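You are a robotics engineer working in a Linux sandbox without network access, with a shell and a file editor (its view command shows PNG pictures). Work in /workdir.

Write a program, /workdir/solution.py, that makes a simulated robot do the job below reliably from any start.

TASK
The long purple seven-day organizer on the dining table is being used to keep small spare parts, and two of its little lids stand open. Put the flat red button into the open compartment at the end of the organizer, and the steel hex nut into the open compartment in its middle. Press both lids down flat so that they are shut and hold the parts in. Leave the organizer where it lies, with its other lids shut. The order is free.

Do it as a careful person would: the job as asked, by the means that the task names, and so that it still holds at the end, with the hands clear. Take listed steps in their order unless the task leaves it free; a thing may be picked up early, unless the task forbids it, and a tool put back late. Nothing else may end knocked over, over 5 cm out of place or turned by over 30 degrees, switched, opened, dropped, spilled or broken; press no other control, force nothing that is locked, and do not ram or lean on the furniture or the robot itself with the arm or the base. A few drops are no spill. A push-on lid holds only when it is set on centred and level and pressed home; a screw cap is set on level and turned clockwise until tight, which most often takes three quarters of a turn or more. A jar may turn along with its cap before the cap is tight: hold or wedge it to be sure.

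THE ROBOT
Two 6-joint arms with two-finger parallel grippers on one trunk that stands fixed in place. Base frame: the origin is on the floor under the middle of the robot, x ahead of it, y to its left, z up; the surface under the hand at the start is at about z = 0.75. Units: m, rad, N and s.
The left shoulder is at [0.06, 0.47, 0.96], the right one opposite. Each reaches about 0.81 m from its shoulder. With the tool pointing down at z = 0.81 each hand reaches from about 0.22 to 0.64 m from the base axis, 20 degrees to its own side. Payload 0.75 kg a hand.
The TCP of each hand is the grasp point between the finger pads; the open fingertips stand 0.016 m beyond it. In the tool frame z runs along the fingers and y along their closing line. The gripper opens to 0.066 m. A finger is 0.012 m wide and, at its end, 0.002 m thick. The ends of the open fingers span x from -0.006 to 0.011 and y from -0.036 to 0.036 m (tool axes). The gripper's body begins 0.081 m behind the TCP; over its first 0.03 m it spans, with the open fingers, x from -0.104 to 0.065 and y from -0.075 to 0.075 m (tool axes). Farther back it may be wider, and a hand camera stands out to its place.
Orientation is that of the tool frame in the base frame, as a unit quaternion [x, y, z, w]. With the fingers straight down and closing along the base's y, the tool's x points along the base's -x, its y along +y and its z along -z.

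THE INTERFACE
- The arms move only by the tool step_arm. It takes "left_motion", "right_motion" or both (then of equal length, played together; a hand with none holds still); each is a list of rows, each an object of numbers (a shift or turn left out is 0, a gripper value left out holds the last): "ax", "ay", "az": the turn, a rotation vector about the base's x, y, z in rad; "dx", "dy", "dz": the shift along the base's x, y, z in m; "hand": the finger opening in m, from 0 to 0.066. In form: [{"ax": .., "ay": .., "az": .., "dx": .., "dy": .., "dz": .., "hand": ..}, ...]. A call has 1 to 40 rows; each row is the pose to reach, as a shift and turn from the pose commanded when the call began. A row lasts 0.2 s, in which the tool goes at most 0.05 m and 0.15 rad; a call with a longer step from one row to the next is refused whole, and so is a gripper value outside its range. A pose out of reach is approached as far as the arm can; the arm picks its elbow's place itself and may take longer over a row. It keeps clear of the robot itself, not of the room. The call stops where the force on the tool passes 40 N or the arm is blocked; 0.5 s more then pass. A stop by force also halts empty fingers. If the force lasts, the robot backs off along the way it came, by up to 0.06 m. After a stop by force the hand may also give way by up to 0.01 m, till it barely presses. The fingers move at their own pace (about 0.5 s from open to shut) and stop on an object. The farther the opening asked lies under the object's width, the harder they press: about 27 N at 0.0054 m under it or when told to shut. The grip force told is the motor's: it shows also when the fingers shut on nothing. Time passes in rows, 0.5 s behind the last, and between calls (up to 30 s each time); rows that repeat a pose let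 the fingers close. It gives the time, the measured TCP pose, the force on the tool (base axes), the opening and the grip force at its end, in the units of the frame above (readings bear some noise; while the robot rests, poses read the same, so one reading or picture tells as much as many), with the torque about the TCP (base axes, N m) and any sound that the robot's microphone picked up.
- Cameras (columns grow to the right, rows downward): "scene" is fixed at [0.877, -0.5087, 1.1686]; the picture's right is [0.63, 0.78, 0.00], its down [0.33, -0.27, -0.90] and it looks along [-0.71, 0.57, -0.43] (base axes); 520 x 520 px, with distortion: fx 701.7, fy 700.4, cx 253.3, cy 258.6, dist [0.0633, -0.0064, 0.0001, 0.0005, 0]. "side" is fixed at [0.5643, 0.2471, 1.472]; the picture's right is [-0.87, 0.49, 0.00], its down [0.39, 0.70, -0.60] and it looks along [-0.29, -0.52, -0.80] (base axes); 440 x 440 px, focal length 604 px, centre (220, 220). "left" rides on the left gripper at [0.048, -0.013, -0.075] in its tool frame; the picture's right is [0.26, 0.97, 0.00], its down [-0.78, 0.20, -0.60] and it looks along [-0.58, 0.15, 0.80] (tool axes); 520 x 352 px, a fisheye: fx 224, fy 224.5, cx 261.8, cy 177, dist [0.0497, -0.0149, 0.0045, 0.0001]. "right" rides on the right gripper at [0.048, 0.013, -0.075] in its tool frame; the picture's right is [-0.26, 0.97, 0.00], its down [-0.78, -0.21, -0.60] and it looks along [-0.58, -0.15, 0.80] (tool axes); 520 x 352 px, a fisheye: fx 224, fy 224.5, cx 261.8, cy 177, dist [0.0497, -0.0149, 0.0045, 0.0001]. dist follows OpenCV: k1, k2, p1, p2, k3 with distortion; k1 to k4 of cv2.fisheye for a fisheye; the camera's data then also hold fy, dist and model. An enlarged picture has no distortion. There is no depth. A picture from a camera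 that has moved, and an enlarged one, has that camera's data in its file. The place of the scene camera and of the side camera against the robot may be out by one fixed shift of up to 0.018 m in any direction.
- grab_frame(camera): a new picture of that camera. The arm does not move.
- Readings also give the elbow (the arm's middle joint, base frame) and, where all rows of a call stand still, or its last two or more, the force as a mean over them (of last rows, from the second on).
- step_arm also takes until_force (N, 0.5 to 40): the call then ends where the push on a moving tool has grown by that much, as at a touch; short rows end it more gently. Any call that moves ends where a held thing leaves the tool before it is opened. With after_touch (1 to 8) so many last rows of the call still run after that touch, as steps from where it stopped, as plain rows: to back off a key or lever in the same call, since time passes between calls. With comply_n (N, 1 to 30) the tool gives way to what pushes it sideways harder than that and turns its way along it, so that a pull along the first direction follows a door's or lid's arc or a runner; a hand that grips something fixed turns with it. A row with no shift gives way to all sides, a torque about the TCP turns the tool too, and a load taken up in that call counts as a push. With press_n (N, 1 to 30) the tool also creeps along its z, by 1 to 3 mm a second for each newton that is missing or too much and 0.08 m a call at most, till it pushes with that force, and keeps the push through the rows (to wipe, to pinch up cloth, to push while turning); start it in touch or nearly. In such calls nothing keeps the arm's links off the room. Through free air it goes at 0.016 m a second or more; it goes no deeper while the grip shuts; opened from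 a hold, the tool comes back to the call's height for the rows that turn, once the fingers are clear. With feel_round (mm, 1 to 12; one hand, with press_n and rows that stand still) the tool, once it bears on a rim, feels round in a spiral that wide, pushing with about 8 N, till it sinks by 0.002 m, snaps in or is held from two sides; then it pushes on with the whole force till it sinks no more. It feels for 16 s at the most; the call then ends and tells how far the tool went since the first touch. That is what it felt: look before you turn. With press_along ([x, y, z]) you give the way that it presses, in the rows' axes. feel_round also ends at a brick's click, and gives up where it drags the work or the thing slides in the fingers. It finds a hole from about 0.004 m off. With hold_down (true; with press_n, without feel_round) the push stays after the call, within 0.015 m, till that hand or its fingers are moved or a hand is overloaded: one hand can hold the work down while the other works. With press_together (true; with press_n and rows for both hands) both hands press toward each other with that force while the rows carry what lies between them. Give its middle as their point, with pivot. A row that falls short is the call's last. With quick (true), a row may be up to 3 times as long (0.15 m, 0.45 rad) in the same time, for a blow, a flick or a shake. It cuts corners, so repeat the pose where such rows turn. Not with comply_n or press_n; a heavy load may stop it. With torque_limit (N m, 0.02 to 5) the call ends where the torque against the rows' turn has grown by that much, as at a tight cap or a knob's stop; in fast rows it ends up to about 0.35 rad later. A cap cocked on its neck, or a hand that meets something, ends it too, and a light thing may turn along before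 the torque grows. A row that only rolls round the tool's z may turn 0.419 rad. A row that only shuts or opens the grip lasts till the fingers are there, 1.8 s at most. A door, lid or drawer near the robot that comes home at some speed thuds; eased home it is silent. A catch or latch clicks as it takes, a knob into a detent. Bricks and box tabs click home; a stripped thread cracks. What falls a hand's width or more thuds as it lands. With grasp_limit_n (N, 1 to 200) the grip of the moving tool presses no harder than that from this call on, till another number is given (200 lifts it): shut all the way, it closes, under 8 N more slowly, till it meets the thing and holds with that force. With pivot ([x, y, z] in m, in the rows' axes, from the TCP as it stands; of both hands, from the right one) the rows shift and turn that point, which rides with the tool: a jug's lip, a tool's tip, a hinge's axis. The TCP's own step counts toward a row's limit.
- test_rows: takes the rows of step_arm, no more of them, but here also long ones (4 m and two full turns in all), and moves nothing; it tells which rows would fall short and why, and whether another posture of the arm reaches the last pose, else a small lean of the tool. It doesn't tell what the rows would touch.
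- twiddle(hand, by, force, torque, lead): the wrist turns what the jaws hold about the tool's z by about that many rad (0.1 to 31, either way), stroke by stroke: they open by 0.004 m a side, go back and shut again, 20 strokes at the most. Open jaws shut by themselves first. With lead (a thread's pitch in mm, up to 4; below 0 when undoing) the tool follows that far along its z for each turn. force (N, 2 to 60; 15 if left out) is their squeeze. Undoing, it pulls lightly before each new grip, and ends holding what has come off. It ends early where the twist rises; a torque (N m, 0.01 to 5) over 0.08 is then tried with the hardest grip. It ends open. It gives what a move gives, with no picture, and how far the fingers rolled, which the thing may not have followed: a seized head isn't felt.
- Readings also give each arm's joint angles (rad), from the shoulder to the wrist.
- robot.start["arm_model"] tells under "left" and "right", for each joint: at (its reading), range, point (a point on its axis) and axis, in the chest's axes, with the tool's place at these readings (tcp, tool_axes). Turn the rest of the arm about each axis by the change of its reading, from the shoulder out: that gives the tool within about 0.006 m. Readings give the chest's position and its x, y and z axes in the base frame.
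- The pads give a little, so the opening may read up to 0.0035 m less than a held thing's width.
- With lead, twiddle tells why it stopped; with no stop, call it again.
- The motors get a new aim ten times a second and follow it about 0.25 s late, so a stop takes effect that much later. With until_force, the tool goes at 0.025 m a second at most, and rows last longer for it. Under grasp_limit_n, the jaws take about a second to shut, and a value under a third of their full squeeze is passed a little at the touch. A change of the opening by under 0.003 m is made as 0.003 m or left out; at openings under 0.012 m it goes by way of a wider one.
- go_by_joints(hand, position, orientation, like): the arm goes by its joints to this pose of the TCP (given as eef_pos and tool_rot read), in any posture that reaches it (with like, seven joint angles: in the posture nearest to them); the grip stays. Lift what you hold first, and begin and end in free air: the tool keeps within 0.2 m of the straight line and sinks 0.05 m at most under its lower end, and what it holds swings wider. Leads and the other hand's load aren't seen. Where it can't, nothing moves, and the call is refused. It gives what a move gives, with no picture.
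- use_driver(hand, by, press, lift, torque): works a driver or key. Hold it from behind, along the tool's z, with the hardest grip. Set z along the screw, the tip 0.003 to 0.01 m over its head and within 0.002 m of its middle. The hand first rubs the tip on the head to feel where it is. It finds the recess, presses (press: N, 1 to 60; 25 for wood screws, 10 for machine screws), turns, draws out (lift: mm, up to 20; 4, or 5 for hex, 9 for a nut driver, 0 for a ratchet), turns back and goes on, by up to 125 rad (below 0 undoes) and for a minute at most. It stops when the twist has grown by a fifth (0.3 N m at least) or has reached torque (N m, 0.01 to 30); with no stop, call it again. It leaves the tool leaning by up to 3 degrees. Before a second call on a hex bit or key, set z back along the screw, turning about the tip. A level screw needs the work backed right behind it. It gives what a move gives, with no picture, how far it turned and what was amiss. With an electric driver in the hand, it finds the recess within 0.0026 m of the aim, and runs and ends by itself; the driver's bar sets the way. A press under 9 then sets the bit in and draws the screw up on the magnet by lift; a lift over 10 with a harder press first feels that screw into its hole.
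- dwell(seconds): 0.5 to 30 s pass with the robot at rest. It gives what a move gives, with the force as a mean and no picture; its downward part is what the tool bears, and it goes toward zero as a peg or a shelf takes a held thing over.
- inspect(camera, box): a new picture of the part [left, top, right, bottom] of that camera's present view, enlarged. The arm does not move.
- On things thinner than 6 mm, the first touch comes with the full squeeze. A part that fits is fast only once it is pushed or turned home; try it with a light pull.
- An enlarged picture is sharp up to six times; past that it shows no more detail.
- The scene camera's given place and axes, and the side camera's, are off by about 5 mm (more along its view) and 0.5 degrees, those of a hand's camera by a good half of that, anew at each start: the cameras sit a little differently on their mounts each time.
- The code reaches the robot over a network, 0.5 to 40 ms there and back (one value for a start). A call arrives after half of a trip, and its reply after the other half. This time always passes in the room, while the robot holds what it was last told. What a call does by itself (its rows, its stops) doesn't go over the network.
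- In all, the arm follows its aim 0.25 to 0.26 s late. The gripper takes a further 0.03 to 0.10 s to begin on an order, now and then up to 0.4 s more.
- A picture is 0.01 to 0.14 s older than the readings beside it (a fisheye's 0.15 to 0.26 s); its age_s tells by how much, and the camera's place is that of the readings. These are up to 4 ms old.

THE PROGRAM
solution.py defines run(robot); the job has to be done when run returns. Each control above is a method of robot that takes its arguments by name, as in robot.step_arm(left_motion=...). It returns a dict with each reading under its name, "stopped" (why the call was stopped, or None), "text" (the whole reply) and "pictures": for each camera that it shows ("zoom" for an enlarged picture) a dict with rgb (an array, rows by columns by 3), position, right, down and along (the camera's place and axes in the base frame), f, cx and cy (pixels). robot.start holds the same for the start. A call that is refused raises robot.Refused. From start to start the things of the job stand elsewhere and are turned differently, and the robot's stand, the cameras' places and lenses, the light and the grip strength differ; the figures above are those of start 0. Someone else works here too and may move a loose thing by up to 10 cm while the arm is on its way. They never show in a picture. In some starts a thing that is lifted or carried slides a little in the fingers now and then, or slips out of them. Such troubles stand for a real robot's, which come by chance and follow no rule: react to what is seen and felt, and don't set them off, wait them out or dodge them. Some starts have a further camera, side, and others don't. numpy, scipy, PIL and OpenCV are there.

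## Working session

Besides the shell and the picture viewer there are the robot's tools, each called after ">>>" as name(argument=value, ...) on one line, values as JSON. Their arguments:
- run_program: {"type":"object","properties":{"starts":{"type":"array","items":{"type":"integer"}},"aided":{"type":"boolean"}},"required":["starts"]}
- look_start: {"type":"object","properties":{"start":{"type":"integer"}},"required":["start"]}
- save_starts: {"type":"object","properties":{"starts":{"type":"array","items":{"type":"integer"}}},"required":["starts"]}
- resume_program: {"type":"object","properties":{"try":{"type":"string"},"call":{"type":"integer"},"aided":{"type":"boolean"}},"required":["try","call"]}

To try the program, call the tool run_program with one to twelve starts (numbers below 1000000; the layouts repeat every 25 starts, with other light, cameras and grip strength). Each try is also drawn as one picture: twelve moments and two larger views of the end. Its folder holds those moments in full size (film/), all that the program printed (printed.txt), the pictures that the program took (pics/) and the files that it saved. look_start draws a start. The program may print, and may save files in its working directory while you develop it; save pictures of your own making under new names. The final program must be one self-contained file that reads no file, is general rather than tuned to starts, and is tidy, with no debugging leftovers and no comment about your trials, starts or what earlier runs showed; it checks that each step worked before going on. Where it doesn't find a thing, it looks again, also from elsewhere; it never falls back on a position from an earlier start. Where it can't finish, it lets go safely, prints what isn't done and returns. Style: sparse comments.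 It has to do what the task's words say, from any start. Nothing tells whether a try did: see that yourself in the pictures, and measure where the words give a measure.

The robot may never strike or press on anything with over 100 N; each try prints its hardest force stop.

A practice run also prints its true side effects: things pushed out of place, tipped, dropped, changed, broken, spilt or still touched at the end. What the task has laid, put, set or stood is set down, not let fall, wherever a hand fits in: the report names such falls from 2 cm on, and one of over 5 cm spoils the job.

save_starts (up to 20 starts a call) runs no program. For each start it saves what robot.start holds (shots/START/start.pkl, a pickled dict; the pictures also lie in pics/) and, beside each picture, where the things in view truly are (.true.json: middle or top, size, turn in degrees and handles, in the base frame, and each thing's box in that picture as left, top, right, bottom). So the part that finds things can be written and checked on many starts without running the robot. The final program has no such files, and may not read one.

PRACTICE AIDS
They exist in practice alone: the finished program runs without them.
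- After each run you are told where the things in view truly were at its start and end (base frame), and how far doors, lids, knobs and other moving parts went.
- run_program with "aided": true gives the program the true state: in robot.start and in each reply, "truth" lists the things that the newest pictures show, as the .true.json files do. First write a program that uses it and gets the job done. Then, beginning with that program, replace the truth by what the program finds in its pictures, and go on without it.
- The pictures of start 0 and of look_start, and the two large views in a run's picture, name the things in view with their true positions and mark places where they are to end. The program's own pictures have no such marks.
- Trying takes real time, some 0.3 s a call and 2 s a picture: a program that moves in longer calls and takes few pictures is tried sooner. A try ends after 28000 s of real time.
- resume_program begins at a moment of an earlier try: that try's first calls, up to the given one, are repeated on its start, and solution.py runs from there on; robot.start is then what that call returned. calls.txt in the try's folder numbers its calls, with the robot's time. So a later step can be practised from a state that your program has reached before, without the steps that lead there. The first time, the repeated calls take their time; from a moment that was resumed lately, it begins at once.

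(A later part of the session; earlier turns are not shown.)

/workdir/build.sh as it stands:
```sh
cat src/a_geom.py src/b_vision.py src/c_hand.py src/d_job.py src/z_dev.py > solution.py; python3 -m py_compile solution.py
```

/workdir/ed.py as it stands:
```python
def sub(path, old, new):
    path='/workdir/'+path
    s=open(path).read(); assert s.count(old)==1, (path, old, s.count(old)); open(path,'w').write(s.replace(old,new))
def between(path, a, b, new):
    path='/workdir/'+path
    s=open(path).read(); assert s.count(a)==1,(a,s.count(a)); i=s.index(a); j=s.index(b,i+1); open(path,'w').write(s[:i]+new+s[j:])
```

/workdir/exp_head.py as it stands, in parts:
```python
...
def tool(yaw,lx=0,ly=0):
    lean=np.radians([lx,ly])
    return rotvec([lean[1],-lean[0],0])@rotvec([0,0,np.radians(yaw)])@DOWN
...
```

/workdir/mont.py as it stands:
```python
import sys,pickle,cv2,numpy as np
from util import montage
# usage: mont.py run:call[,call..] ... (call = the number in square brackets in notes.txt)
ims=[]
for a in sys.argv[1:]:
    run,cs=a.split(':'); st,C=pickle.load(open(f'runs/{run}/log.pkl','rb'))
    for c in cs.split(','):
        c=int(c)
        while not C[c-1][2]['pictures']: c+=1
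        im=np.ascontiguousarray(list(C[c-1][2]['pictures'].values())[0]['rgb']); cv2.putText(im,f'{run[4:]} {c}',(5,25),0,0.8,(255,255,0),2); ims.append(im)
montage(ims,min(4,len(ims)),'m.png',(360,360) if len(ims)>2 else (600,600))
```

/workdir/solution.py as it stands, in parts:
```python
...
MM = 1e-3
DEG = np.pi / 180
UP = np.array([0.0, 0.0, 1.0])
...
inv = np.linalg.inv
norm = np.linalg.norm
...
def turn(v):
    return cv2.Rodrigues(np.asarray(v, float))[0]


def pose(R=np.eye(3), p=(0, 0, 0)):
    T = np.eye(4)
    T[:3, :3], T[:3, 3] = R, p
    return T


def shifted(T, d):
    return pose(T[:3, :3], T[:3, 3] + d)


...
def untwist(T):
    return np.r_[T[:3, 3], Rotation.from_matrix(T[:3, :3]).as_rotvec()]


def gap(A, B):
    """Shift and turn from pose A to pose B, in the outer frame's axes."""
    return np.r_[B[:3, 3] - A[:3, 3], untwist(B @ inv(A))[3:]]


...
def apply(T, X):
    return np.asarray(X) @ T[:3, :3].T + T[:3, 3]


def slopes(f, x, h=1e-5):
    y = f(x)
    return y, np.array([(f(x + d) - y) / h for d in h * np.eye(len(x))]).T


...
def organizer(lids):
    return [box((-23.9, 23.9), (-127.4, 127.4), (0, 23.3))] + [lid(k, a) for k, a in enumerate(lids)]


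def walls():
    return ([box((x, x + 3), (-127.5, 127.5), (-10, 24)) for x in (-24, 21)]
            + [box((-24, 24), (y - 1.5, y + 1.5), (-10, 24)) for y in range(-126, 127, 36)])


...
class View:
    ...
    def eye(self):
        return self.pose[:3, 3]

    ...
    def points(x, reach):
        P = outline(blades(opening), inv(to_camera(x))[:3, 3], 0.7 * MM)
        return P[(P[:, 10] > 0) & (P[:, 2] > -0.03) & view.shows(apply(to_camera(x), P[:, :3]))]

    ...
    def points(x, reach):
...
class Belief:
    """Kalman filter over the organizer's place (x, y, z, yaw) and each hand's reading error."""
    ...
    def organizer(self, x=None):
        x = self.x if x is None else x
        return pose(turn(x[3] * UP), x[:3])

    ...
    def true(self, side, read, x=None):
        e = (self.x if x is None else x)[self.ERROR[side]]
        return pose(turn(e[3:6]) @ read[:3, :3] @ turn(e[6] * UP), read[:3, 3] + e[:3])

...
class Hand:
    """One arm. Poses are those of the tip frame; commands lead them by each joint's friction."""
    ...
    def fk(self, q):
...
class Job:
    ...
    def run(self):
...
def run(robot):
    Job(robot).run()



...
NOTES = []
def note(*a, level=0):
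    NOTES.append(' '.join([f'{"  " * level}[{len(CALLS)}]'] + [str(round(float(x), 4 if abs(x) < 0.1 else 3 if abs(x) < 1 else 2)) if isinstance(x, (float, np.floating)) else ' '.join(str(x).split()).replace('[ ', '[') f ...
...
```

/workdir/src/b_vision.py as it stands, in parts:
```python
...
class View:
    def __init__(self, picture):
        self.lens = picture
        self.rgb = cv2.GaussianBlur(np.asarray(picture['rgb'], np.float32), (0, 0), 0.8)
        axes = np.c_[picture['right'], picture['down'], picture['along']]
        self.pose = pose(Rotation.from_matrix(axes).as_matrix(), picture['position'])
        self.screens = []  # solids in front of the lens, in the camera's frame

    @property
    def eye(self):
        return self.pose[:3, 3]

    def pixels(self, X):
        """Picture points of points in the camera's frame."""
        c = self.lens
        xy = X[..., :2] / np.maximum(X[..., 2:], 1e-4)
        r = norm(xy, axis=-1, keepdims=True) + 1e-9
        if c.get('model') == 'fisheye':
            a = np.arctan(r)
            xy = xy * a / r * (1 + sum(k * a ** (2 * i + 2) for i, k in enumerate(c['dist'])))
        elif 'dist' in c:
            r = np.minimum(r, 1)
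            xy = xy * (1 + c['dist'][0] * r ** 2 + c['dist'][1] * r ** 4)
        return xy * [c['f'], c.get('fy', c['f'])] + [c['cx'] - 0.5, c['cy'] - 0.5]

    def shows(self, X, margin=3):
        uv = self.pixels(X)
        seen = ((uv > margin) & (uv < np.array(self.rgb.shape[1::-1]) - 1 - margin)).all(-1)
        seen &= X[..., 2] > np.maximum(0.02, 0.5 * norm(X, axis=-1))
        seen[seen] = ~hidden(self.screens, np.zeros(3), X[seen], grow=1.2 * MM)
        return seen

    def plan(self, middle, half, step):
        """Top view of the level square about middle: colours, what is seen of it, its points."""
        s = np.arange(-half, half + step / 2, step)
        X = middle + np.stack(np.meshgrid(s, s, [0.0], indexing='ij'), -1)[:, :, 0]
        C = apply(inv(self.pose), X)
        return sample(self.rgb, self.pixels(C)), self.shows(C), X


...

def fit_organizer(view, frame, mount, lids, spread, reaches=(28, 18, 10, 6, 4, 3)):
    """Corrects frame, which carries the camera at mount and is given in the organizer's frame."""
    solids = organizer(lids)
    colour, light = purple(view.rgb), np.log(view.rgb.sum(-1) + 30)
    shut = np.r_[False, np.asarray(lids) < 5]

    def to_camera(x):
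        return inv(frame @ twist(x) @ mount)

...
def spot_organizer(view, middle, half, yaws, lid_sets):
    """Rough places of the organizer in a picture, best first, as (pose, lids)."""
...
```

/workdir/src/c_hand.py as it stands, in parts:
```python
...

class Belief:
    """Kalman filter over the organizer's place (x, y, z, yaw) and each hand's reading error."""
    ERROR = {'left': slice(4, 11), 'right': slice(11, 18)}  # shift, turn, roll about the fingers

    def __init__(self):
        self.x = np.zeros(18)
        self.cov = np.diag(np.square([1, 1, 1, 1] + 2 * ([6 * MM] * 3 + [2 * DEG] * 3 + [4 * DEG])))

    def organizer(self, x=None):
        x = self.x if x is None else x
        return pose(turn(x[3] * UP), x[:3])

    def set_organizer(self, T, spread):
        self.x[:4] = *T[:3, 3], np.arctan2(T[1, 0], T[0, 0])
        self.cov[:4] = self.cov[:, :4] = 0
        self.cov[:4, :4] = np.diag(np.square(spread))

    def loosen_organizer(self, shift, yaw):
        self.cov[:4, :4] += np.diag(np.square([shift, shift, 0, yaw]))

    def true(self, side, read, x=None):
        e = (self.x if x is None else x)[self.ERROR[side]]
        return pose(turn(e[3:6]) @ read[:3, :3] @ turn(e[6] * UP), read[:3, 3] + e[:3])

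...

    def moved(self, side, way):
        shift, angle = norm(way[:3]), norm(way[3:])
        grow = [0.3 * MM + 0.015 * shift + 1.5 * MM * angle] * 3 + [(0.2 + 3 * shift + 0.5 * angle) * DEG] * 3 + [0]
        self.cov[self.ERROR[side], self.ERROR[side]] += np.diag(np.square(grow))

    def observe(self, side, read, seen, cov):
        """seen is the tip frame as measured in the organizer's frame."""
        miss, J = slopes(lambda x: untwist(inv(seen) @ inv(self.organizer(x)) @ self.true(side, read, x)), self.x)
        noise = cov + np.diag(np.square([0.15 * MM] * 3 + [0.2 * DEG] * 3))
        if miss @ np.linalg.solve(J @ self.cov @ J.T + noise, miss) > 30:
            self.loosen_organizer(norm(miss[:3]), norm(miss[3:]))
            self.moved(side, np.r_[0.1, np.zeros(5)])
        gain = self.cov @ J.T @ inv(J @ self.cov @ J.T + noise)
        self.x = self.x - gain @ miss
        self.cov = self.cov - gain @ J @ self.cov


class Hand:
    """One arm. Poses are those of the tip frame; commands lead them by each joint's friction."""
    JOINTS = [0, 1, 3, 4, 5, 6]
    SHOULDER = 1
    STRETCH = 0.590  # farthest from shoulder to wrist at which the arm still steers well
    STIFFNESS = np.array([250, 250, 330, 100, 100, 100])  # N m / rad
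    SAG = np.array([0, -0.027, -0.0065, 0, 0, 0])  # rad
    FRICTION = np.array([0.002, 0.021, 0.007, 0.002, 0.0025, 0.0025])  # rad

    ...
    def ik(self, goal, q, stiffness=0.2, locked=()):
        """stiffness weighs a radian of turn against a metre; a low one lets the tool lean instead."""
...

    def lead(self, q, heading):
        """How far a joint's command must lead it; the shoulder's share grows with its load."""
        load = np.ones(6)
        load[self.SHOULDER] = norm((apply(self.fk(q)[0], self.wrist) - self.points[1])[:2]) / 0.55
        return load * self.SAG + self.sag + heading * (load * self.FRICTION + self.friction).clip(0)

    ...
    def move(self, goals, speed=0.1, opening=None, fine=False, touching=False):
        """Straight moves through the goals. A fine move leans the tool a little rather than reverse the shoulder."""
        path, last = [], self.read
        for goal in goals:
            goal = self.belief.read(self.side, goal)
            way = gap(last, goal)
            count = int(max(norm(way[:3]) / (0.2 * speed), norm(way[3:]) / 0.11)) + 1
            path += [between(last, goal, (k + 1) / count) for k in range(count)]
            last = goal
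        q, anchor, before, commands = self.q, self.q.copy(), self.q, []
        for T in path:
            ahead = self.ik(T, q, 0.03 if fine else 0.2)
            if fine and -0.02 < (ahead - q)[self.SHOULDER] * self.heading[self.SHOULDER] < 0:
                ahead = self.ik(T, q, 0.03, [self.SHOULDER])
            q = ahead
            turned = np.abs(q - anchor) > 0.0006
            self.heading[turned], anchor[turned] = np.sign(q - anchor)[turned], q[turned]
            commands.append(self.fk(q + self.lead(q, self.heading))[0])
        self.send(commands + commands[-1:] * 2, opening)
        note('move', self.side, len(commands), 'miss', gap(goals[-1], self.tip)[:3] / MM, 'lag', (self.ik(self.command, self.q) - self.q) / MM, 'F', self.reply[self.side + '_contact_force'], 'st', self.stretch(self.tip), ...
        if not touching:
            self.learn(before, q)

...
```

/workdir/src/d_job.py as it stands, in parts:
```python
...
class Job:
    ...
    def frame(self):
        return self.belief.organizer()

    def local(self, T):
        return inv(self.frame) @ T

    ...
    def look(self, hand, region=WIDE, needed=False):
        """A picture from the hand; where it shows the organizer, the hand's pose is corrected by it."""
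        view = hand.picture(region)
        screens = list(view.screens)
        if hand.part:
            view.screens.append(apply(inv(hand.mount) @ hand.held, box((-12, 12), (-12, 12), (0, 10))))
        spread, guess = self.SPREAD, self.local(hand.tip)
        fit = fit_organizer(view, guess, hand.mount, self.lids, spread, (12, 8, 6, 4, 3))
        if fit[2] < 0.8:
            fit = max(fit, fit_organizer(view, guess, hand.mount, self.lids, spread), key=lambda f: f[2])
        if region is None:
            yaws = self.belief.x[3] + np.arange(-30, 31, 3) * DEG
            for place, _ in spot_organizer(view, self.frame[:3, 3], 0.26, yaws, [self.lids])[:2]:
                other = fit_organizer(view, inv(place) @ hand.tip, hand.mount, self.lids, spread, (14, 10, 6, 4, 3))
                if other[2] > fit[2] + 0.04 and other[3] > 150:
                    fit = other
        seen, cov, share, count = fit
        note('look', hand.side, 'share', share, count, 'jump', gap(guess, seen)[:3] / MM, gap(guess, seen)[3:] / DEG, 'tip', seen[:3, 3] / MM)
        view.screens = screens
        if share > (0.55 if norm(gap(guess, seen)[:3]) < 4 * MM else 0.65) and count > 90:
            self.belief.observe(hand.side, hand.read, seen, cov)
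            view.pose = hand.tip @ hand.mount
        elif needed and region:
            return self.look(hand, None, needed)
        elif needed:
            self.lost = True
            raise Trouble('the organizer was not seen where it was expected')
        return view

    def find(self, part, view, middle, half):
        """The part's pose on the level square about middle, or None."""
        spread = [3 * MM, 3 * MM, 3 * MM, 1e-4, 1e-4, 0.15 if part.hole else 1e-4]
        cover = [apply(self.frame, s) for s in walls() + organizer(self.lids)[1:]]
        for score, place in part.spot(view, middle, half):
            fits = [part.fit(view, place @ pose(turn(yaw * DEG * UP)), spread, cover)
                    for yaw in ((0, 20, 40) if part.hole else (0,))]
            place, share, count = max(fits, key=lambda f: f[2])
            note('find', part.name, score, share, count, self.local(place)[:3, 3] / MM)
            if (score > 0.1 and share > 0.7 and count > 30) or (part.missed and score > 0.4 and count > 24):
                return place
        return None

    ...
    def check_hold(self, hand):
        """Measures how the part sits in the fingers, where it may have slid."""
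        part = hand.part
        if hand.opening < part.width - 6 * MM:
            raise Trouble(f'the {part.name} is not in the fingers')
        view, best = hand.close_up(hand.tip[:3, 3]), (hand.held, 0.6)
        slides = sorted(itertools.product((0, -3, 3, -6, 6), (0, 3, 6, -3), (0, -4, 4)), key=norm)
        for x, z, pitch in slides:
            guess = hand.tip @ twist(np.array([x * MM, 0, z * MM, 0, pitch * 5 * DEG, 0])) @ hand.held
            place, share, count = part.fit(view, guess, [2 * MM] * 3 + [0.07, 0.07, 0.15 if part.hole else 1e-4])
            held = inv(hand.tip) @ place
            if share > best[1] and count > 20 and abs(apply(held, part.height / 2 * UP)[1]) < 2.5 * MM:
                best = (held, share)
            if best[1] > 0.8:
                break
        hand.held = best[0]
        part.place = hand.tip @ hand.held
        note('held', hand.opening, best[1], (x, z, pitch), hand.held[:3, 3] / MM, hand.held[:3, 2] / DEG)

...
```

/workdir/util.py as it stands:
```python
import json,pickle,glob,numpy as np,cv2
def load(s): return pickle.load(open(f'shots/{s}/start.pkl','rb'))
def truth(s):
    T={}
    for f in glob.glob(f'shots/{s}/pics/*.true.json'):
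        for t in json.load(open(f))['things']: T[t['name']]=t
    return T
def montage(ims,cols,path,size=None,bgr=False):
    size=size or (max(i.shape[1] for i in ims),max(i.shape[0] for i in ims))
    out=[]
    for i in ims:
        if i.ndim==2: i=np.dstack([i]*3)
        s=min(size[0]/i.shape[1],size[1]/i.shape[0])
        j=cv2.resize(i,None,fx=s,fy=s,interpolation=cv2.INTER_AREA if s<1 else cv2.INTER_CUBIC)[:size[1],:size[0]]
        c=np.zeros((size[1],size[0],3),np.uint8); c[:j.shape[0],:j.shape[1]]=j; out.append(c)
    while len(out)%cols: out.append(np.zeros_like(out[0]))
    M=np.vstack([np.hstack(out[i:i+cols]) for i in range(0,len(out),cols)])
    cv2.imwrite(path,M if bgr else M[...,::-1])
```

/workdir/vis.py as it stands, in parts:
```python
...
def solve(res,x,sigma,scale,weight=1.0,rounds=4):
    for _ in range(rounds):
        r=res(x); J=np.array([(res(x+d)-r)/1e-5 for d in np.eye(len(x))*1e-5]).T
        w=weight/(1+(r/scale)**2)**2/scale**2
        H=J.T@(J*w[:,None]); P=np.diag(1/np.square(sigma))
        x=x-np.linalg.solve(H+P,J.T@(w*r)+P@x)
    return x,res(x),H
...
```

```bash
cd /workdir && for s in 8 9 7; do echo == $s; grep -E "held|part at|seat" runs/009_start$s/notes.txt | cut -c1-100 | sed 's/\] held//' | tr '\n' ';'; echo; done; cat > an11.py <<'EOF'
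# how well do joint offsets explain the true-versus-read error?
import glob,pickle,sys,re
from solution import *
from scipy.optimize import least_squares
np.set_printoptions(precision=1,suppress=True,linewidth=200)
import importlib.util,io,contextlib
def obs(d):
    spec=importlib.util.spec_from_file_location('m',d+'/solution.py'); m=importlib.util.module_from_spec(spec); spec.loader.exec_module(m)
    st,C=pickle.load(open(d+'/log.pkl','rb')); it=iter(C); out=[]; hands={}
    class R:
        start=st; Refused=KeyError; replay=True
        def __getattr__(s,n): return lambda **k: next(it)[2]
    i0=m.Hand.__init__
    def init(s,*a): i0(s,*a); hands[s.side]=s
    m.Hand.__init__=init
    o0=m.Belief.observe
    def ob(s,side,read,seen,cov):
        out.append(dict(i=len(m.CALLS),side=side,read=read,seen=seen,cov=cov,q=hands[side].q.copy(),head=hands[side].heading.copy(),org=s.organizer(),pred=inv(s.organizer())@s.true(side,read),mount=hands[side].mount)); o0(s,side,read,seen,cov)
    m.Belief.observe=ob
    s0=m.Belief.set_organizer
    def so(s,T,spread): out.append(dict(set=T,spread=spread)); s0(s,T,spread)
    m.Belief.set_organizer=so
    l0=m.Job.shut
    def sh(s,c): r=l0(s,c); out.append(dict(loosen=1)); return r
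    m.Job.shut=sh
    with contextlib.redirect_stdout(io.StringIO()): m.run(R())
    return out
for p in sys.argv[1:]:
    for d in sorted(glob.glob(f'runs/{p}*')): pickle.dump(obs(d),open(f'corpus/{d[5:]}.obs','wb'))
EOF
export OMP_NUM_THREADS=1 OPENBLAS_NUM_THREADS=1; (python3 an11.py 009_start1 009_start5 008_start2 008_start3 & python3 an11.py 009_start[6-9] 008_start14 & wait); ls corpus/*.obs | wc -l
```

```text
== 8
[23 0.0202 1.0 (0, 0, 0) [-0.3 0.1 -0.3] [-0.9 0.6 -57.3];[23] seat [2.8 108. 13.1] [7.9 -7.9 -56.2];[26 0.0202 1.0 (0, 0, 0) [-0.2 0.1 -0.4] [-1.5 0.3 -57.3];[31 0.0202 0.953 (0, 0, 0) [0.4 -0. -1.4] [-0. 0.5 -57.3];[36 0.0202 0.955 (0, 0, 0) [0.7 -0.2 -2.2] [0.5 1.5 -57.3];[41 0.0202 1.0 (0, 0, 0) [0.6 -0.2 -2.3] [-0.8 1.6 -57.3];[44 0.0202 0.636 (6, 6, 4) [-2.3 0.8 0.2] [-15.3 1.2 -55.2];[44] part at [2.4 -0.3 9. ] miss [-1.2 3.1 -4.3];[81 0.0182 1.0 (0, 0, 0) [3.5 0.2 0.3] [-19.9 -0.8 -53.7];[81] seat [1.5 1.6 9.1] [4. 0. -57.2];[84 0.0182 1.0 (0, 0, 0) [3.6 0.3 0.2] [-20.1 -1. -53.7];[89 0.0182 1.0 (0, 0, 0) [3.7 0.3 0.1] [-20.1 -1. -53.6];[92 0.0182 1.0 (0, 0, 0) [3.7 0.3 -0.1] [-20.1 -0.9 -53.6];[95 0.0182 1.0 (0, 0, 0) [3.7 0.3 -0.1] [-20.2 -0.9 -53.6];[98 0.0182 1.0 (0, 0, 0) [3.8 0.3 -0.1] [-20.3 -1. -53.6];[98] part at [1.9 -1.6 10. ] miss [0.6 0.3 0.8];
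== 9
[34 0.02 1.0 (0, 0, 0) [0.4 0. -0.5] [-1.4 -1. -57.3];[34] seat [4.2 109. 15.7] [11.8 15.7 -53.8];[37 0.02 0.81 (0, 0, 0) [0.4 0. -0.3] [-2.5 -1.5 -57.2];[42 0.02 0.81 (0, 0, 0) [0.9 0.1 -0.9] [-3.2 -2.6 -57.1];[45 0.02 0.81 (0, 0, 0) [1.1 0.2 -1.3] [-4.1 -3. -57.1];[50 0.02 0.909 (0, 0, 0) [1.3 0.3 -2.6] [-2.4 -3. -57.2];[53 0.02 1.0 (0, 0, 0) [1.2 0.3 -2.6] [-1.8 -2.4 -57.2];[53] part at [3.2 -0.7 17.6] miss [-0.1 -1.3 -0. ];[90 0.0182 1.0 (0, 0, 0) [0.2 0. -0.6] [-0.4 0.3 -57.3];[90] seat [1.6 0.2 9.4] [4. 0. -57.2];[93 0.0182 1.0 (0, 0, 0) [0.3 0.1 -0.7] [-0.4 0.2 -57.3];[98 0.0182 1.0 (0, 0, 0) [0.4 0.1 -0.7] [-0.7 0.1 -57.3];[101 0.0182 1.0 (0, 0, 0) [0.4 0.1 -0.8] [-0.7 0.1 -57.3];[104 0.0182 0.982 (0, 0, 0) [0.5 0.1 -0.9] [-0.7 0.2 -57.3];[107 0.0182 1.0 (0, 0, 0) [0.4 0.1 -0.9] [-0.6 0.2 -57.3];[107] part at [1. -0.7 9.5] miss [-0.3 -0.7 -0.8];
== 7
[19 0.0202 1.0 (0, 0, 0) [1.6 0.1 0.2] [-5.5 0.8 -57. ];[19] seat [2.8 106.5 12.3] [8. -4. -56.6];[22 0.0202 1.0 (0, 0, 0) [1.7 0.1 0.2] [-6. 0.5 -57. ];[27 0.0202 0.844 (0, 0, 0) [2.4 0.1 -1. ] [-5.9 0.5 -57. ];[31 0.0202 0.978 (0, 0, 0) [2.6 -0.2 -2.2] [-5.5 1.3 -57. ];[34 0.0202 0.956 (0, 0, 0) [2.5 -0.2 -2. ] [-6. 1.3 -57. ];[37 0.0202 1.0 (0, 0, 0) [2.2 -0.2 -1.6] [-7. 0.4 -56.9];[37] part at [1.9 0.3 13.9] miss [-0.5 0.4 -0.4];[87 0.0183 1.0 (0, 0, 0) [-0.2 0. -0.2] [-0.5 0. -57.3];[119 0.0183 1.0 (0, 0, 0) [3.1 -0.2 -0.2] [-19.1 0. -54. ];[119] seat [4.5 -4.4 17.1] [11.3 -30.1 -47.4];[160 0.0183 1.0 (0, 0, 0) [-0.1 -0.1 -0.9] [-0. -0.1 -57.3];[160] seat [5.6 -2.3 16.4] [15.3 -23. -50.2];[163 0.0183 1.0 (0, 0, 0) [-0.2 -0.1 -0.9] [0.3 -0.2 -57.3];[168 0.0183 1.0 (0, 0, 0) [-0.3 -0.1 -0.8] [0.4 0.1 -57.3];[171 0.0183 0.982 (0, 0, 0) [-0.4 -0.1 -0.6] [0.3 0.2 -57.3];[174 0.0183 1.0 (0, 0, 0) [-0.4 -0.1 -0.6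] [0.2 0.2 -57.3];[177 0.0183 1.0 (0, 0, 0) [-0.3 -0.1 -0.8] [0.4 -0.1 -57.3];[177] part at [5.9 -2. 18.7] miss [0.9 0.4 1. ];
11
```

```bash
cd /workdir && awk '/\[38\]/,/\[50\]/' runs/009_start8/notes.txt | grep -v -E "pic|learn" | cut -c1-170; python3 mont.py 009_start8:40,41,43,44
```

```text
  [38] move left 1 miss [-0.2 0.6 -1.4] lag [4. -13. -8.8 -3.8 5.3 1.7] F [-19.9, 22.7, 1.2] st 0.571
  [39] move left 1 miss [0. 0.4 -1.2] lag [4.5 -11.9 -10.5 -4.8 7.7 7.1] F [-18.0, 20.0, 1.9] st 0.572
[40] look left share 0.951 212 jump [0.1 -0.1 0. ] [0. -0.7 0.1] tip [3.1 107.1 22.5]
[41] held 0.0202 1.0 (0, 0, 0) [0.6 -0.2 -2.3] [-0.8 1.6 -57.3]
[41] step 0.0 [-0.2 -0.2 -9.4]
  [42] move left 2 miss [-1.3 2.5 -4.5] lag [3.5 -22.8 13.8 -0.2 -20.4 3.9] F [-15.6, 18.0, 4.1] st 0.572
[43] look left share 0.904 132 jump [0.1 1. 0.8] [0.6 0.8 -0.5] tip [1.7 110.4 9.4]
[44] held 0.0202 0.636 (6, 6, 4) [-2.3 0.8 0.2] [-15.3 1.2 -55.2]
[44] part at [2.4 -0.3 9. ] miss [-1.2 3.1 -4.3]
  [46] move left 7 miss [0.5 0.4 -0.2] lag [3.3 -62.1 8. -0.1 -10.1 4. ] F [-2.8, 3.5, -8.1] st 0.576
[47] look left share 0.948 344 jump [0.4 -0.6 -0.6] [-0.3 0.6 -0.1] tip [3.4 109.3 43.4]
[47] find red button 0.122 0.787 37 [2.6 108.9 5. ]
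  [47] travel left 45.0 False 9.41
  [48] move left 16 miss [0.9 0. -0.1] lag [1.6 -63.1 4.6 1.4 -3.9 6.1] F [1.1, -0.5, -7.2] st 0.584
[49] look left share 0.9 574 jump [0.9 0.2 -1.4] [-0.2 0.7 0.4] tip [6.8 108.3 98.6]
  [49] travel left 45.0 False 12.0
  [50] move left 6 miss [-1.9 0.5 -0.5] lag [0.4 -6.7 -19.2 -5. -4.8 -1.4] F [-23.8, 22.5, -0.4] st 0.589
```

View /workdir/m.png

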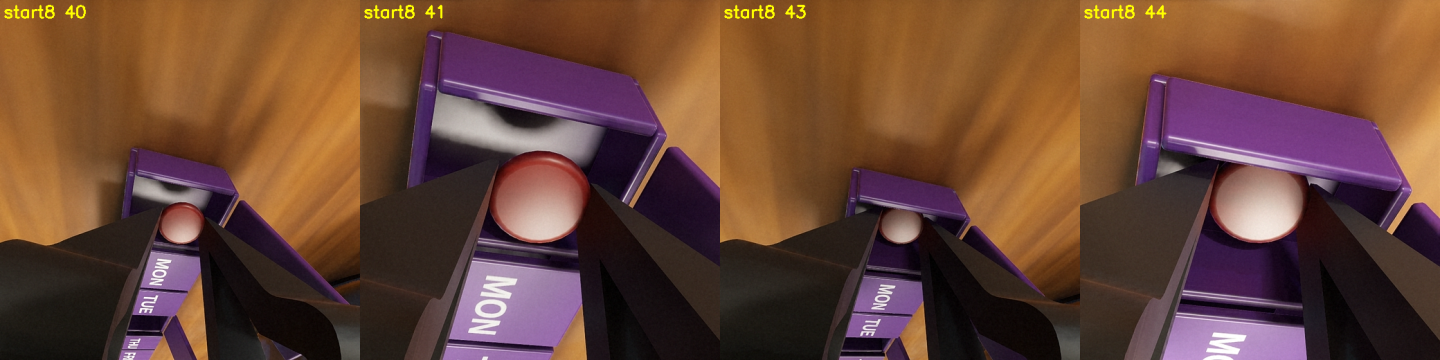

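```bash
cd /workdir && export OMP_NUM_THREADS=1 OPENBLAS_NUM_THREADS=1; cat > an12.py <<'EOF'
import glob,pickle,sys
from solution import *
from util import load
np.set_printoptions(precision=1,suppress=True,linewidth=200)
class R: start=load(0)
H={s:Hand(R,s,Belief()) for s in('left','right')}
OB={f[7:-4]:pickle.load(open(f,'rb')) for f in sorted(glob.glob('corpus/*.obs'))}
for O in OB.values():
    for o in O:
        if 'q' in o:
            h=H[o['side']]; T,J=h.fk(o['q']); o['J']=J; o['r']=norm((apply(T,h.wrist)-h.points[1])[:2])
def basis(o):
    Rm=o['read'][:3,:3]; B=np.zeros((6,6)); B[:3,:3]=Rm; B[3:,3:]=Rm; J=o['J']
    return np.c_[np.eye(6),J,B,J*o['head'],J*(-J[2]/.5)]
def run(base=(6,2),joint=(0,)*6,tool=(0,0,4),play=(0,)*6,flex=(0,)*6,walk=1,jw=0,verbose=False,init=None):
    E=[];F=[]
    for name,O in OB.items():
        sp=np.r_[[base[0]*MM]*3,[base[1]*DEG]*3,np.array(joint)*DEG,[tool[0]*MM]*3,tool[1]*DEG,tool[1]*DEG,tool[2]*DEG,np.array(play)*DEG,np.array(flex)*DEG]; n=len(sp)
        x=np.zeros(4+2*n); P=np.diag(np.r_[np.ones(4),sp,sp]**2); last={}
        for o in O:
            if 'set' in o: T=o['set']; x[:4]=*T[:3,3],np.arctan2(T[1,0],T[0,0]); P[:4]=P[:,:4]=0; P[:4,:4]=np.diag(np.square(o['spread'])); continue
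            if 'loosen' in o: P[:4,:4]+=np.diag(np.square([2*MM,2*MM,0,.5*DEG])); continue
            a=4+n*(o['side']=='right'); S=slice(a,a+n); Bm=basis(o)
            way=gap(last[o['side']]['read'],o['read']) if o['side'] in last else None
            if way is not None:
                sh,an=norm(way[:3]),norm(way[3:])
                P[a:a+6,a:a+6]+=np.diag(np.square([.3*MM+walk*(.015*sh+1.5*MM*an)]*3+[(.2+walk*(3*sh+.5*an))*DEG]*3))
                P[a+6:a+12,a+6:a+12]+=np.diag(np.square(jw*np.abs(o['q']-last[o['side']]['q'])))
            def pred(x):
                e=Bm@x[S]; return inv(pose(turn(x[3]*UP),x[:3]))@pose(turn(e[3:])@o['read'][:3,:3],o['read'][:3,3]+e[:3])
            miss,J=slopes(lambda x:untwist(inv(o['seen'])@pred(x)),x)
            noise=o['cov']+np.diag(np.square([.15*MM]*3+[.2*DEG]*3))
            if np.sqrt(np.trace(o['cov'][:3,:3]))<3*MM and way is not None:
                (E if sh>.04 or an>.4 else F).append(gap(pred(x),o['seen']))
                if verbose and norm(E[-1][:3] if E else 0)>.006 and (sh>.04 or an>.4): print(name,o['i'],o['side'],E[-1][:3]/MM,E[-1][3:]/DEG,o['q']-last[o['side']]['q'])
            K=P@J.T@inv(J@P@J.T+noise); x=x-K@miss; P=P-K@J@P; last[o['side']]=o
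        if verbose:
            for s in last: a=4+n*(s=='right'); print(name,s[0],'joint',x[a+6:a+12]/DEG,'tool',x[a+12:a+15]/MM,x[a+15:a+18]/DEG,'play',x[a+18:a+24]/DEG,'flex',x[a+24:a+30]/DEG)
    E=np.array(E);F=np.array(F); d=norm(E[:,:3],axis=1)/MM
    return f'long n{len(E)} rms {np.sqrt((E[:,:3]**2).mean(0))/MM} {np.sqrt((E[:,3:]**2).mean(0))/DEG} p90 {np.percentile(d,90):.1f} max {d.max():.1f} | short {np.sqrt((F[:,:3]**2).mean(0))/MM}'
if __name__=='__main__':
    print('now',run())
    j=(.5,.5,.5,2,2,4)
    print('joint',run(base=(2,.3),joint=j,tool=(0,0,0),walk=.5))
    print('joint+tool',run(base=(2,.3),joint=j,tool=(3,1.5,0),walk=.5))
    print('tool',run(tool=(5,2,4),walk=.5))
    print('joint+tool+play',run(base=(2,.3),joint=j,tool=(3,1.5,0),play=(.1,.1,.1,.3,.3,.3),walk=.5))
    print('joint+tool+flex',run(base=(2,.3),joint=j,tool=(3,1.5,0),flex=(0,1,1,3,3,0),walk=.5))
    print('all',run(base=(2,.3),joint=j,tool=(3,1.5,0),flex=(0,1,1,3,3,0),play=(.1,.1,.1,.3,.3,.3),walk=.3,verbose=True))
EOF
python3 an12.py
```

```text
now long n144 rms [2.2 1.6 1.2] [0.3 0.5 0.7] p90 4.5 max 13.1 | short [0.6 0.5 0.7]
joint long n144 rms [1.3 0.9 0.9] [0.3 0.5 0.3] p90 2.8 max 6.0 | short [0.5 0.5 0.7]
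joint+tool long n144 rms [1.4 1.1 0.9] [0.4 0.5 0.4] p90 2.7 max 7.7 | short [0.5 0.5 0.7]
tool long n144 rms [2.3 2.  1.2] [0.4 0.6 0.7] p90 4.5 max 15.6 | short [0.6 0.5 0.7]
joint+tool+play long n144 rms [1.4 1.1 0.9] [0.4 0.5 0.4] p90 2.8 max 7.4 | short [0.6 0.5 0.7]
joint+tool+flex long n144 rms [1.4 1.1 1. ] [0.4 0.5 0.4] p90 2.9 max 7.5 | short [0.5 0.5 0.7]
008_start14 l joint [ 0.6  0.4  0.3 -3.8  1.4 -1.8] tool [-0.5 -0.3  0. ] [-0.1  0.2  0. ] play [-0. -0. -0.  0. -0. -0.] flex [ 0.  -0.1  0.   0.3  0.2  0. ]
008_start14 r joint [-0.3 -0.  -0.   2.6  0.3  0.7] tool [-1.9 -0.2  0. ] [-0.3  0.2  0. ] play [ 0.   0.   0.  -0.  -0.1  0. ] flex [ 0.   0.3  0.1 -0.1  0.1  0. ]
008_start2 r joint [ 0.1  0.3 -0.3  0.6  1.1  1.8] tool [-0.7 -0.2 -0.6] [-0.1  0.1  0. ] play [-0.  0.  0. -0.  0. -0.] flex [ 0.   0.2 -0.4 -0.9  0.   0. ]
008_start3 r joint [ 0.1  0.3  0.1 -1.6  0.4  0.8] tool [-0.5  0.3 -0.5] [-0.2  0.   0. ] play [-0. -0.  0.  0. -0. -0.] flex [ 0.  -0.  -0.1  0.6  0.2  0. ]
009_start10 r joint [ 0.   0.  -0.1  0.3 -1.4 -0.2] tool [-0.5  0.1  0.4] [-0.2 -0.1  0. ] play [ 0. -0.  0.  0.  0. -0.] flex [ 0.   0.  -0.1  0.4  1.3  0. ]
009_start10 l joint [-0.3  0.2  0.1  0.5 -1.   3.6] tool [ 0.7 -0.5 -1.8] [-0.   0.1  0. ] play [ 0.  0.  0.  0. -0. -0.] flex [ 0.   0.  -0.2  0.2 -0.8  0. ]
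009_start11 r joint [ 0.9  0.2 -0.  -1.9 -1.   3.1] tool [-0.7  0.5  0.2] [0.2 0.2 0. ] play [-0.   0.  -0.  -0.  -0.   0.1] flex [ 0.   0.  -0.2  0.7  0.5  0. ]
009_start11 l joint [ 0.2  0.3  0.4 -2.1  0.6 -0.4] tool [-1.6 -0.1 -1.3] [0.1 0.4 0. ] play [-0.  -0.  -0.  -0.1 -0.  -0.1] flex [0.  0.2 0.4 0.1 0.1 0. ]
009_start12 r joint [-0.1  0.2 -0.  -0.6  0.8  2.5] tool [-0.5  0.1 -0. ] [ 0.2 -0.3  0. ] play [-0. -0. -0. -0. -0. -0.] flex [ 0.   0.  -0.1  0.1 -0.2  0. ]
009_start5 r joint [-0.6  0.3 -0.   2.5 -1.5  4.8] tool [-0.4 -0.1  0.5] [-0.2  0.2  0. ] play [-0.  0. -0. -0.  0. -0.] flex [ 0.   0.1 -0.4 -0.1  1.2  0. ]
009_start5 l joint [ 0.3  0.2  0.3 -1.2 -1.6 -2.4] tool [-0.1 -0.4 -1.2] [-0.1 -0.2  0. ] play [-0.   0.  -0.1 -0.  -0.2  0. ] flex [ 0.  -0.  -0.1  0.5 -1.5  0. ]
009_start6 77 left [-6.9 -2.6 -1.5] [-0.3 -0.8  1.5] [-0.  -0.  -0.1  0.   0.2  1.5]
009_start6 r joint [ 1.2  0.2 -0.  -2.5 -2.9  0.7] tool [-0.8  0.8 -0.7] [0.1 0.  0. ] play [-0.   0.1 -0.1  0.  -0.  -0. ] flex [ 0.   0.  -0.1  0.8  0.5  0. ]
009_start6 l joint [ 0.3  0.4  0.2 -2.4 -0.8 -1.4] tool [ 0.7  1.1 -1.9] [-0.1  0.5  0. ] play [-0. -0. -0.  0. -0. -0.] flex [ 0.   0.   0.1 -1.2  0.9  0. ]
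009_start7 l joint [-1.3  0.3  0.2  6.1  0.7  2.2] tool [-0.5  1.2  0.2] [ 0.1 -0.3  0. ] play [ 0.   0.   0.  -0.1  0.  -0. ] flex [ 0.   0.1 -0.3 -1.6  0.9  0. ]
009_start7 r joint [-0.3  0.   0.  -0.3  0.3  5. ] tool [-0.  -1.  -0.5] [-0.4 -0.3  0. ] play [ 0. -0. -0. -0.  0.  0.] flex [0.  0.3 0.3 0.  1.2 0. ]
009_start8 r joint [-0.9  0.2  0.2  4.  -0.9 -3.4] tool [-0.4 -0.3 -0.9] [-0.2  0.1  0. ] play [-0.  0. -0.  0. -0. -0.] flex [ 0.   0.  -0.   1.1  2.1  0. ]
009_start8 l joint [ 0.4  0.   0.3 -2.   0.1 -5.8] tool [-0.  -0.7  0.2] [-0.4  0.2  0. ] play [-0. -0.  0.  0. -0. -0.] flex [ 0.  -0.1  0.4  0.5 -1.2  0. ]
009_start9 r joint [-0.2  0.4  0.2  1.4  1.5 -2.1] tool [-0.4 -0.1 -0.5] [-0.   0.4  0. ] play [-0. -0. -0. -0. -0.  0.] flex [ 0.  -0.1 -0.1 -0.6  0.6  0. ]
all long n144 rms [1.4 1.1 1. ] [0.4 0.5 0.4] p90 2.9 max 7.5 | short [0.6 0.5 0.7]
```

```bash
cd /workdir && cat > /tmp/e4.py <<'EOF'
import sys; sys.path.insert(0,'/workdir')
from ed import *
H='src/c_hand.py'; D='src/d_job.py'; V='src/b_vision.py'
between(H,"class Belief:","    def organizer(self",
'''class Belief:
    """Kalman filter over the organizer's place (x, y, z, yaw) and each arm's reading errors."""
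    ERRORS = {'left': slice(4, 16), 'right': slice(16, 28)}  # six joint offsets, then a shift and a turn

    def __init__(self):
        errors = np.r_[np.array([0.5, 0.35, 0.3, 3, 2, 3.5]) * DEG, [2 * MM] * 3, [0.3 * DEG] * 3]
        self.x = np.zeros(28)
        self.cov = np.diag(np.square(np.r_[np.ones(4), errors, errors]))

''')
between(H,"    def true(self, side","class Hand:",
'''    def moved(self, side, way):
        shift, angle = norm(way[:3]), norm(way[3:])
        grow = np.repeat([0, 0, 0.3 * MM + 0.008 * shift + 0.8 * MM * angle, (0.2 + 1.5 * shift + 0.25 * angle) * DEG], 3)
        self.cov[self.ERRORS[side], self.ERRORS[side]] += np.diag(np.square(grow))

    def observe(self, hand, seen, cov):
        """seen is the hand's tip frame as measured in the organizer's frame."""
        def residual(x):
            return untwist(inv(seen) @ inv(self.organizer(x)) @ hand.tip_with(x[self.ERRORS[hand.side]]))

        miss, J = slopes(residual, self.x)
        noise = cov + np.diag(np.square([0.15 * MM] * 3 + [0.2 * DEG] * 3))
        if miss @ np.linalg.solve(J @ self.cov @ J.T + noise, miss) > 30:
            note('outlier', miss / MM)
            self.loosen_organizer(norm(miss[:3]), norm(miss[3:]))
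            self.moved(hand.side, np.r_[0.2, np.zeros(5)])
        x = self.x
        for _ in range(3):
            miss, J = slopes(residual, x)
            gain = self.cov @ J.T @ inv(J @ self.cov @ J.T + noise)
            x = self.x - gain @ (miss + J @ (self.x - x))
        self.x, self.cov = x, self.cov - gain @ J @ self.cov


''')
between(H,"    @property\n    def tip(self)","    def lead(self",
'''    @property
    def errors(self):
        return self.belief.x[Belief.ERRORS[self.side]]

    @property
    def tip(self):
        return self.tip_with(self.errors)

    def tip_with(self, errors):
        T = self.fk(self.q + errors[:6])[0]
        return pose(turn(errors[9:]) @ T[:3, :3], T[:3, 3] + errors[6:9])

    def in_model(self, T):
        """The pose that the true joint angles must give for the tips to be at T."""
        return pose(turn(-self.errors[9:]) @ T[:3, :3], T[:3, 3] - self.errors[6:9])

    def stretch(self, T):
        return norm(apply(self.in_model(T), self.wrist) - self.points[1])

    def reaches(self, T):
        if not 0.25 < self.stretch(T) < self.STRETCH:
            return False
        goal = self.in_model(T)
        q = self.ik(goal, self.at)
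        return bool(norm(gap(self.fk(q)[0], goal)) < 0.002 and q[4] > 0.25
                    and (q > self.limits[:, 0] + 0.2).all() and (q < self.limits[:, 1] - 0.2).all())

''')
between(H,"        path, last = [], self.read","            turned = ",
'''        path, last, offsets = [], self.in_model(self.tip), self.errors[:6]
        for goal in map(self.in_model, goals):
            way = gap(last, goal)
            count = int(max(norm(way[:3]) / (0.2 * speed), norm(way[3:]) / 0.11)) + 1
            path += [between(last, goal, (k + 1) / count) for k in range(count)]
            last = goal
        q, anchor, before, commands = self.q, self.q.copy(), self.q, []
        for T in path:
            ahead = self.ik(T, q + offsets, 0.03 if fine else 0.2) - offsets
            if fine and -0.02 < (ahead - q)[self.SHOULDER] * self.heading[self.SHOULDER] < 0:
                ahead = self.ik(T, q + offsets, 0.03, [self.SHOULDER]) - offsets
            q = ahead
''')
sub(D,"self.belief.observe(hand.side, hand.read, seen, cov)","self.belief.observe(hand, seen, cov)")
between(D,"        spread, guess = self.SPREAD","        seen, cov, share, count = fit",
'''        guess = self.local(hand.tip)
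        fit = fit_organizer(view, guess, hand.mount, self.lids, self.SPREAD, (12, 8, 6, 4, 3))
        starts = []
        if fit[2] < 0.8:
            starts += [shifted(guess, [x * MM, y * MM, 0]) for x, y in itertools.product((0, -9, 9), repeat=2)]
        if region is None:
            yaws = self.belief.x[3] + np.arange(-30, 31, 3) * DEG
            starts += [inv(place) @ hand.tip for place, _ in
                       spot_organizer(view, self.frame[:3, 3], 0.26, yaws, [self.lids])[:2]]
        for start in starts:
            other = fit_organizer(view, start, hand.mount, self.lids, self.SPREAD)
            if other[2] > fit[2] + 0.06 and other[3] > (150 if norm(gap(guess, start)[:3]) > 0.02 else 50):
                fit = other
''')
sub(V,"reaches=(28, 18, 10, 6, 4, 3)","reaches=(18, 12, 8, 6, 4, 3)")
sub(D,"        cover = [apply(self.frame, s) for s in walls() + organizer(self.lids)[1:]]\n        for score","        cover = self.cover()\n        for score")
sub(D,"    def find(self, part",'''    def cover(self):
        return [apply(self.frame, s) for s in walls() + organizer(self.lids)[1:]]

    def find(self, part''')
sub(D,"            place, share, count = part.fit(view, guess, [2 * MM] * 3 + [0.07, 0.07, 0.15 if part.hole else 1e-4])\n","            place, share, count = part.fit(view, guess, spread, self.cover())\n")
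sub(D,"        slides = sorted(","        spread = [2 * MM] * 3 + [0.07, 0.07, 0.15 if part.hole else 1e-4]\n        slides = sorted(")
EOF
python3 /tmp/e4.py && sh build.sh && cat > an13.py <<'EOF'
import glob,pickle,sys
from solution import *
from util import load
np.set_printoptions(precision=1,suppress=True,linewidth=200)
class R: start=load(0)
E=[];F=[]
for f in sorted(glob.glob('corpus/*.obs')):
    B=Belief(); H={s:Hand(R,s,B) for s in('left','right')}; last={}; n0=len(NOTES)
    for o in pickle.load(open(f,'rb')):
        if 'set' in o: B.set_organizer(o['set'],o['spread']); continue
        if 'loosen' in o: B.loosen_organizer(2*MM,.5*DEG); continue
        h=H[o['side']]; h.q=o['q']; way=gap(last[h.side],o['read']) if h.side in last else None; last[h.side]=o['read']
        if way is not None:
            B.moved(h.side,way); e=gap(inv(B.organizer())@h.tip,o['seen'])
            if np.sqrt(np.trace(o['cov'][:3,:3]))<3*MM: (E if norm(way[:3])>.04 or norm(way[3:])>.4 else F).append(e)
        B.observe(h,o['seen'],o['cov'])
    print(f[7:-4],B.x[:3]/MM,H['left'].errors[:6]/DEG,H['right'].errors[:6]/DEG,H['left'].errors[6:9]/MM,H['right'].errors[6:9]/MM,NOTES[n0:])
E=np.array(E);F=np.array(F); d=norm(E[:,:3],axis=1)/MM
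print(f'long n{len(E)} rms {np.sqrt((E[:,:3]**2).mean(0))/MM} {np.sqrt((E[:,3:]**2).mean(0))/DEG} p90 {np.percentile(d,90):.1f} max {d.max():.1f} | short {np.sqrt((F[:,:3]**2).mean(0))/MM}')
EOF
export OMP_NUM_THREADS=1 OPENBLAS_NUM_THREADS=1; python3 an13.py; grep -n "belief\.\(read\|true\)\|\.read\b" src/*.py | grep -v note | cut -c1-170
```

```text
008_start14 [554.6  51.8 749. ] [ 0.7  0.2  0.2 -3.8  1.5 -1.8] [-0.4  0.  -0.   2.6  0.4  0.5] [ 2.5 -4.  -0.3] [ 2.7 -1.9  1. ] []
008_start2 [ 457.2 -120.2  748.9] [0. 0. 0. 0. 0. 0.] [ 0.1  0.2 -0.2  0.5  1.   1.7] [0. 0. 0.] [4.5 3.3 0.4] []
008_start3 [ 459.1 -209.1  748.9] [0. 0. 0. 0. 0. 0.] [ 0.1  0.3  0.1 -1.6  0.2  0.8] [0. 0. 0.] [2.8 2.8 0.3] []
009_start10 [512.7 -88.4 748.2] [-0.3  0.1  0.   0.6 -1.   3.4] [-0.1  0.  -0.   0.4 -1.4 -0.3] [-1.1 -2.5  0.6] [-3.5 -0.4 -2. ] []
009_start11 [496.5 -86.6 747.9] [ 0.1  0.4  0.2 -1.9  1.4 -0.8] [ 0.9  0.1 -0.  -1.8 -1.   3.3] [ 1.4 -2.8 -0.5] [-0.4  1.7 -1.2] []
009_start12 [ 460.1 -138.5  749.8] [0. 0. 0. 0. 0. 0.] [-0.1  0.2  0.  -0.9  0.5  2.5] [0. 0. 0.] [ 2.5  1.4 -0.1] []
009_start5 [463.9 -98.6 747.8] [ 0.3  0.1  0.1 -1.3 -1.7 -2.5] [-0.7  0.3 -0.1  2.6 -1.7  4.7] [ 1.5 -0.6 -0.4] [ 4.  -0.5 -0.3] []
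009_start6 [513.2 -71.3 747.6] [ 0.3  0.3  0.1 -2.2 -0.2 -1.7] [ 1.   0.2 -0.1 -2.3 -2.5  0.7] [-3.3 -5.7 -0.5] [-4.4  0.4 -2.4] ['[0] outlier [-1.2 1. -3.7 -2.3 2.4 2. ]']
009_start7 [554.3  39.1 746.8] [-1.4  0.2  0.   5.9  0.7  2.4] [-0.3  0.1  0.1 -0.3  0.5  4.8] [3.5 3.3 0.6] [ 0.4 -0.1 -0.2] []
009_start8 [460.1 -88.6 747.8] [ 0.4  0.1  0.2 -2.2  0.2 -5.6] [-1.   0.2  0.1  4.1 -0.8 -3.6] [-0.5  2.  -0.8] [ 1.7 -0.4  1.4] []
009_start9 [ 498.5 -121.8  749.9] [0. 0. 0. 0. 0. 0.] [-0.1  0.1  0.1  1.4  1.8 -2.1] [0. 0. 0.] [ 0.5 -0.4  1. ] []
long n144 rms [1.3 0.9 0.9] [0.3 0.5 0.3] p90 2.8 max 5.5 | short [0.5 0.5 0.7]
src/c_hand.py:76:        self.mount, self.mount_share = inv(self.read) @ self.fisheye.pose, 0.0
src/c_hand.py:110:        self.read = self.fk(self.q)[0]
src/c_hand.py:152:        H = np.c_[np.eye(6), np.diag(self.heading), -to_joints[:, :3], -to_joints[:, 3:] @ self.read[:3, :3]][went]
src/c_hand.py:175:            before, batch = self.read, poses[first:first + 40]
src/c_hand.py:181:            self.belief.moved(self.side, gap(before, self.read))
src/c_hand.py:184:                self.command = self.read
src/c_hand.py:230:            height = self.read[2, 3]
src/c_hand.py:232:            if height - self.read[2, 3] < 0.7 * MM:
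```

```bash
cd /workdir && python3 - <<'EOF'
import glob,re,numpy as np
num=lambda s:[float(x) for x in re.findall(r'-?\d+\.?\d*(?:e-?\d+)?',s)]
R=[]
for d in glob.glob('runs/00[789]*'):
    for l in open(d+'/notes.txt'):
        if '] move' in l:
            n=num(l.split(' F ')[1]); R.append((n[3],np.linalg.norm(n[:3]),np.hypot(*n[:2]),abs(n[2])))
R=np.array(R)
for a,b in ((0,.5),(.5,.53),(.53,.55),(.55,.56),(.56,.57),(.57,.58),(.58,.585),(.585,.59),(.59,.62)):
    r=R[(R[:,0]>a)&(R[:,0]<=b)]
    if len(r): print(a,b,len(r),np.percentile(r[:,1],[50,90,100]).round(),r[:,2].max().round(),r[:,3].max().round())
EOF
grep -h "'lid\|\] lid" runs/009*/notes.txt | cut -c1-60 | tr '\n' ' '; python3 -c "
from solution import *; from util import load
class R: start=load(0)
h=Hand(R,'left',Belief()); print(norm(h.points[2]-h.points[1]),norm(h.points[4]-h.points[2]), h.limits)"
```

```text
0 0.5 185 [13. 18. 23.] 20.0 15.0
0.5 0.53 98 [17. 23. 26.] 25.0 12.0
0.53 0.55 83 [11. 25. 29.] 29.0 12.0
0.55 0.56 39 [10. 27. 30.] 30.0 10.0
0.56 0.57 135 [20. 29. 30.] 30.0 14.0
0.57 0.58 83 [16. 31. 37.] 37.0 12.0
0.58 0.585 95 [18. 34. 37.] 37.0 10.0
0.585 0.59 71 [26. 34. 38.] 38.0 12.0
0.59 0.62 9 [10. 31. 33.] 33.0 9.0
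[53] lid left [23. -19.9 -48.6] [110] lid right [15.8 11.6 -53.8] [47] lid left [18.7 -16.7 -51.5] [116] lid right [11.1 8.3 -55.6] [48] lid right [12.9 12.2 -54.5] [100] lid right [0. 0. -57.3] [51] lid left [16.7 -16.2 -52.3] [108] lid right [3.1 2.5 -57.2] [89] lid left [20.5 -17.4 -50.6] [155] lid right [18.6 14.1 -52.3] [46] lid left [17.1 -9.5 -53.8] [186] lid left [28.5 -20.8 -45.1] [53] lid left [14.1 -13.6 -53.8] [107] lid right [4.6 3.8 -57. ] [62] lid right [21.5 18.9 -49.6] [116] lid right [8.2 5.6 -56.4] 0.3058492112136305 0.3000514789165352 [[-3.1  3.1]
 [-1.8  1.2]
 [ 0.   3.1]
 [-3.1  3.1]
 [-1.8  2.2]
 [-3.1  3.1]]
```

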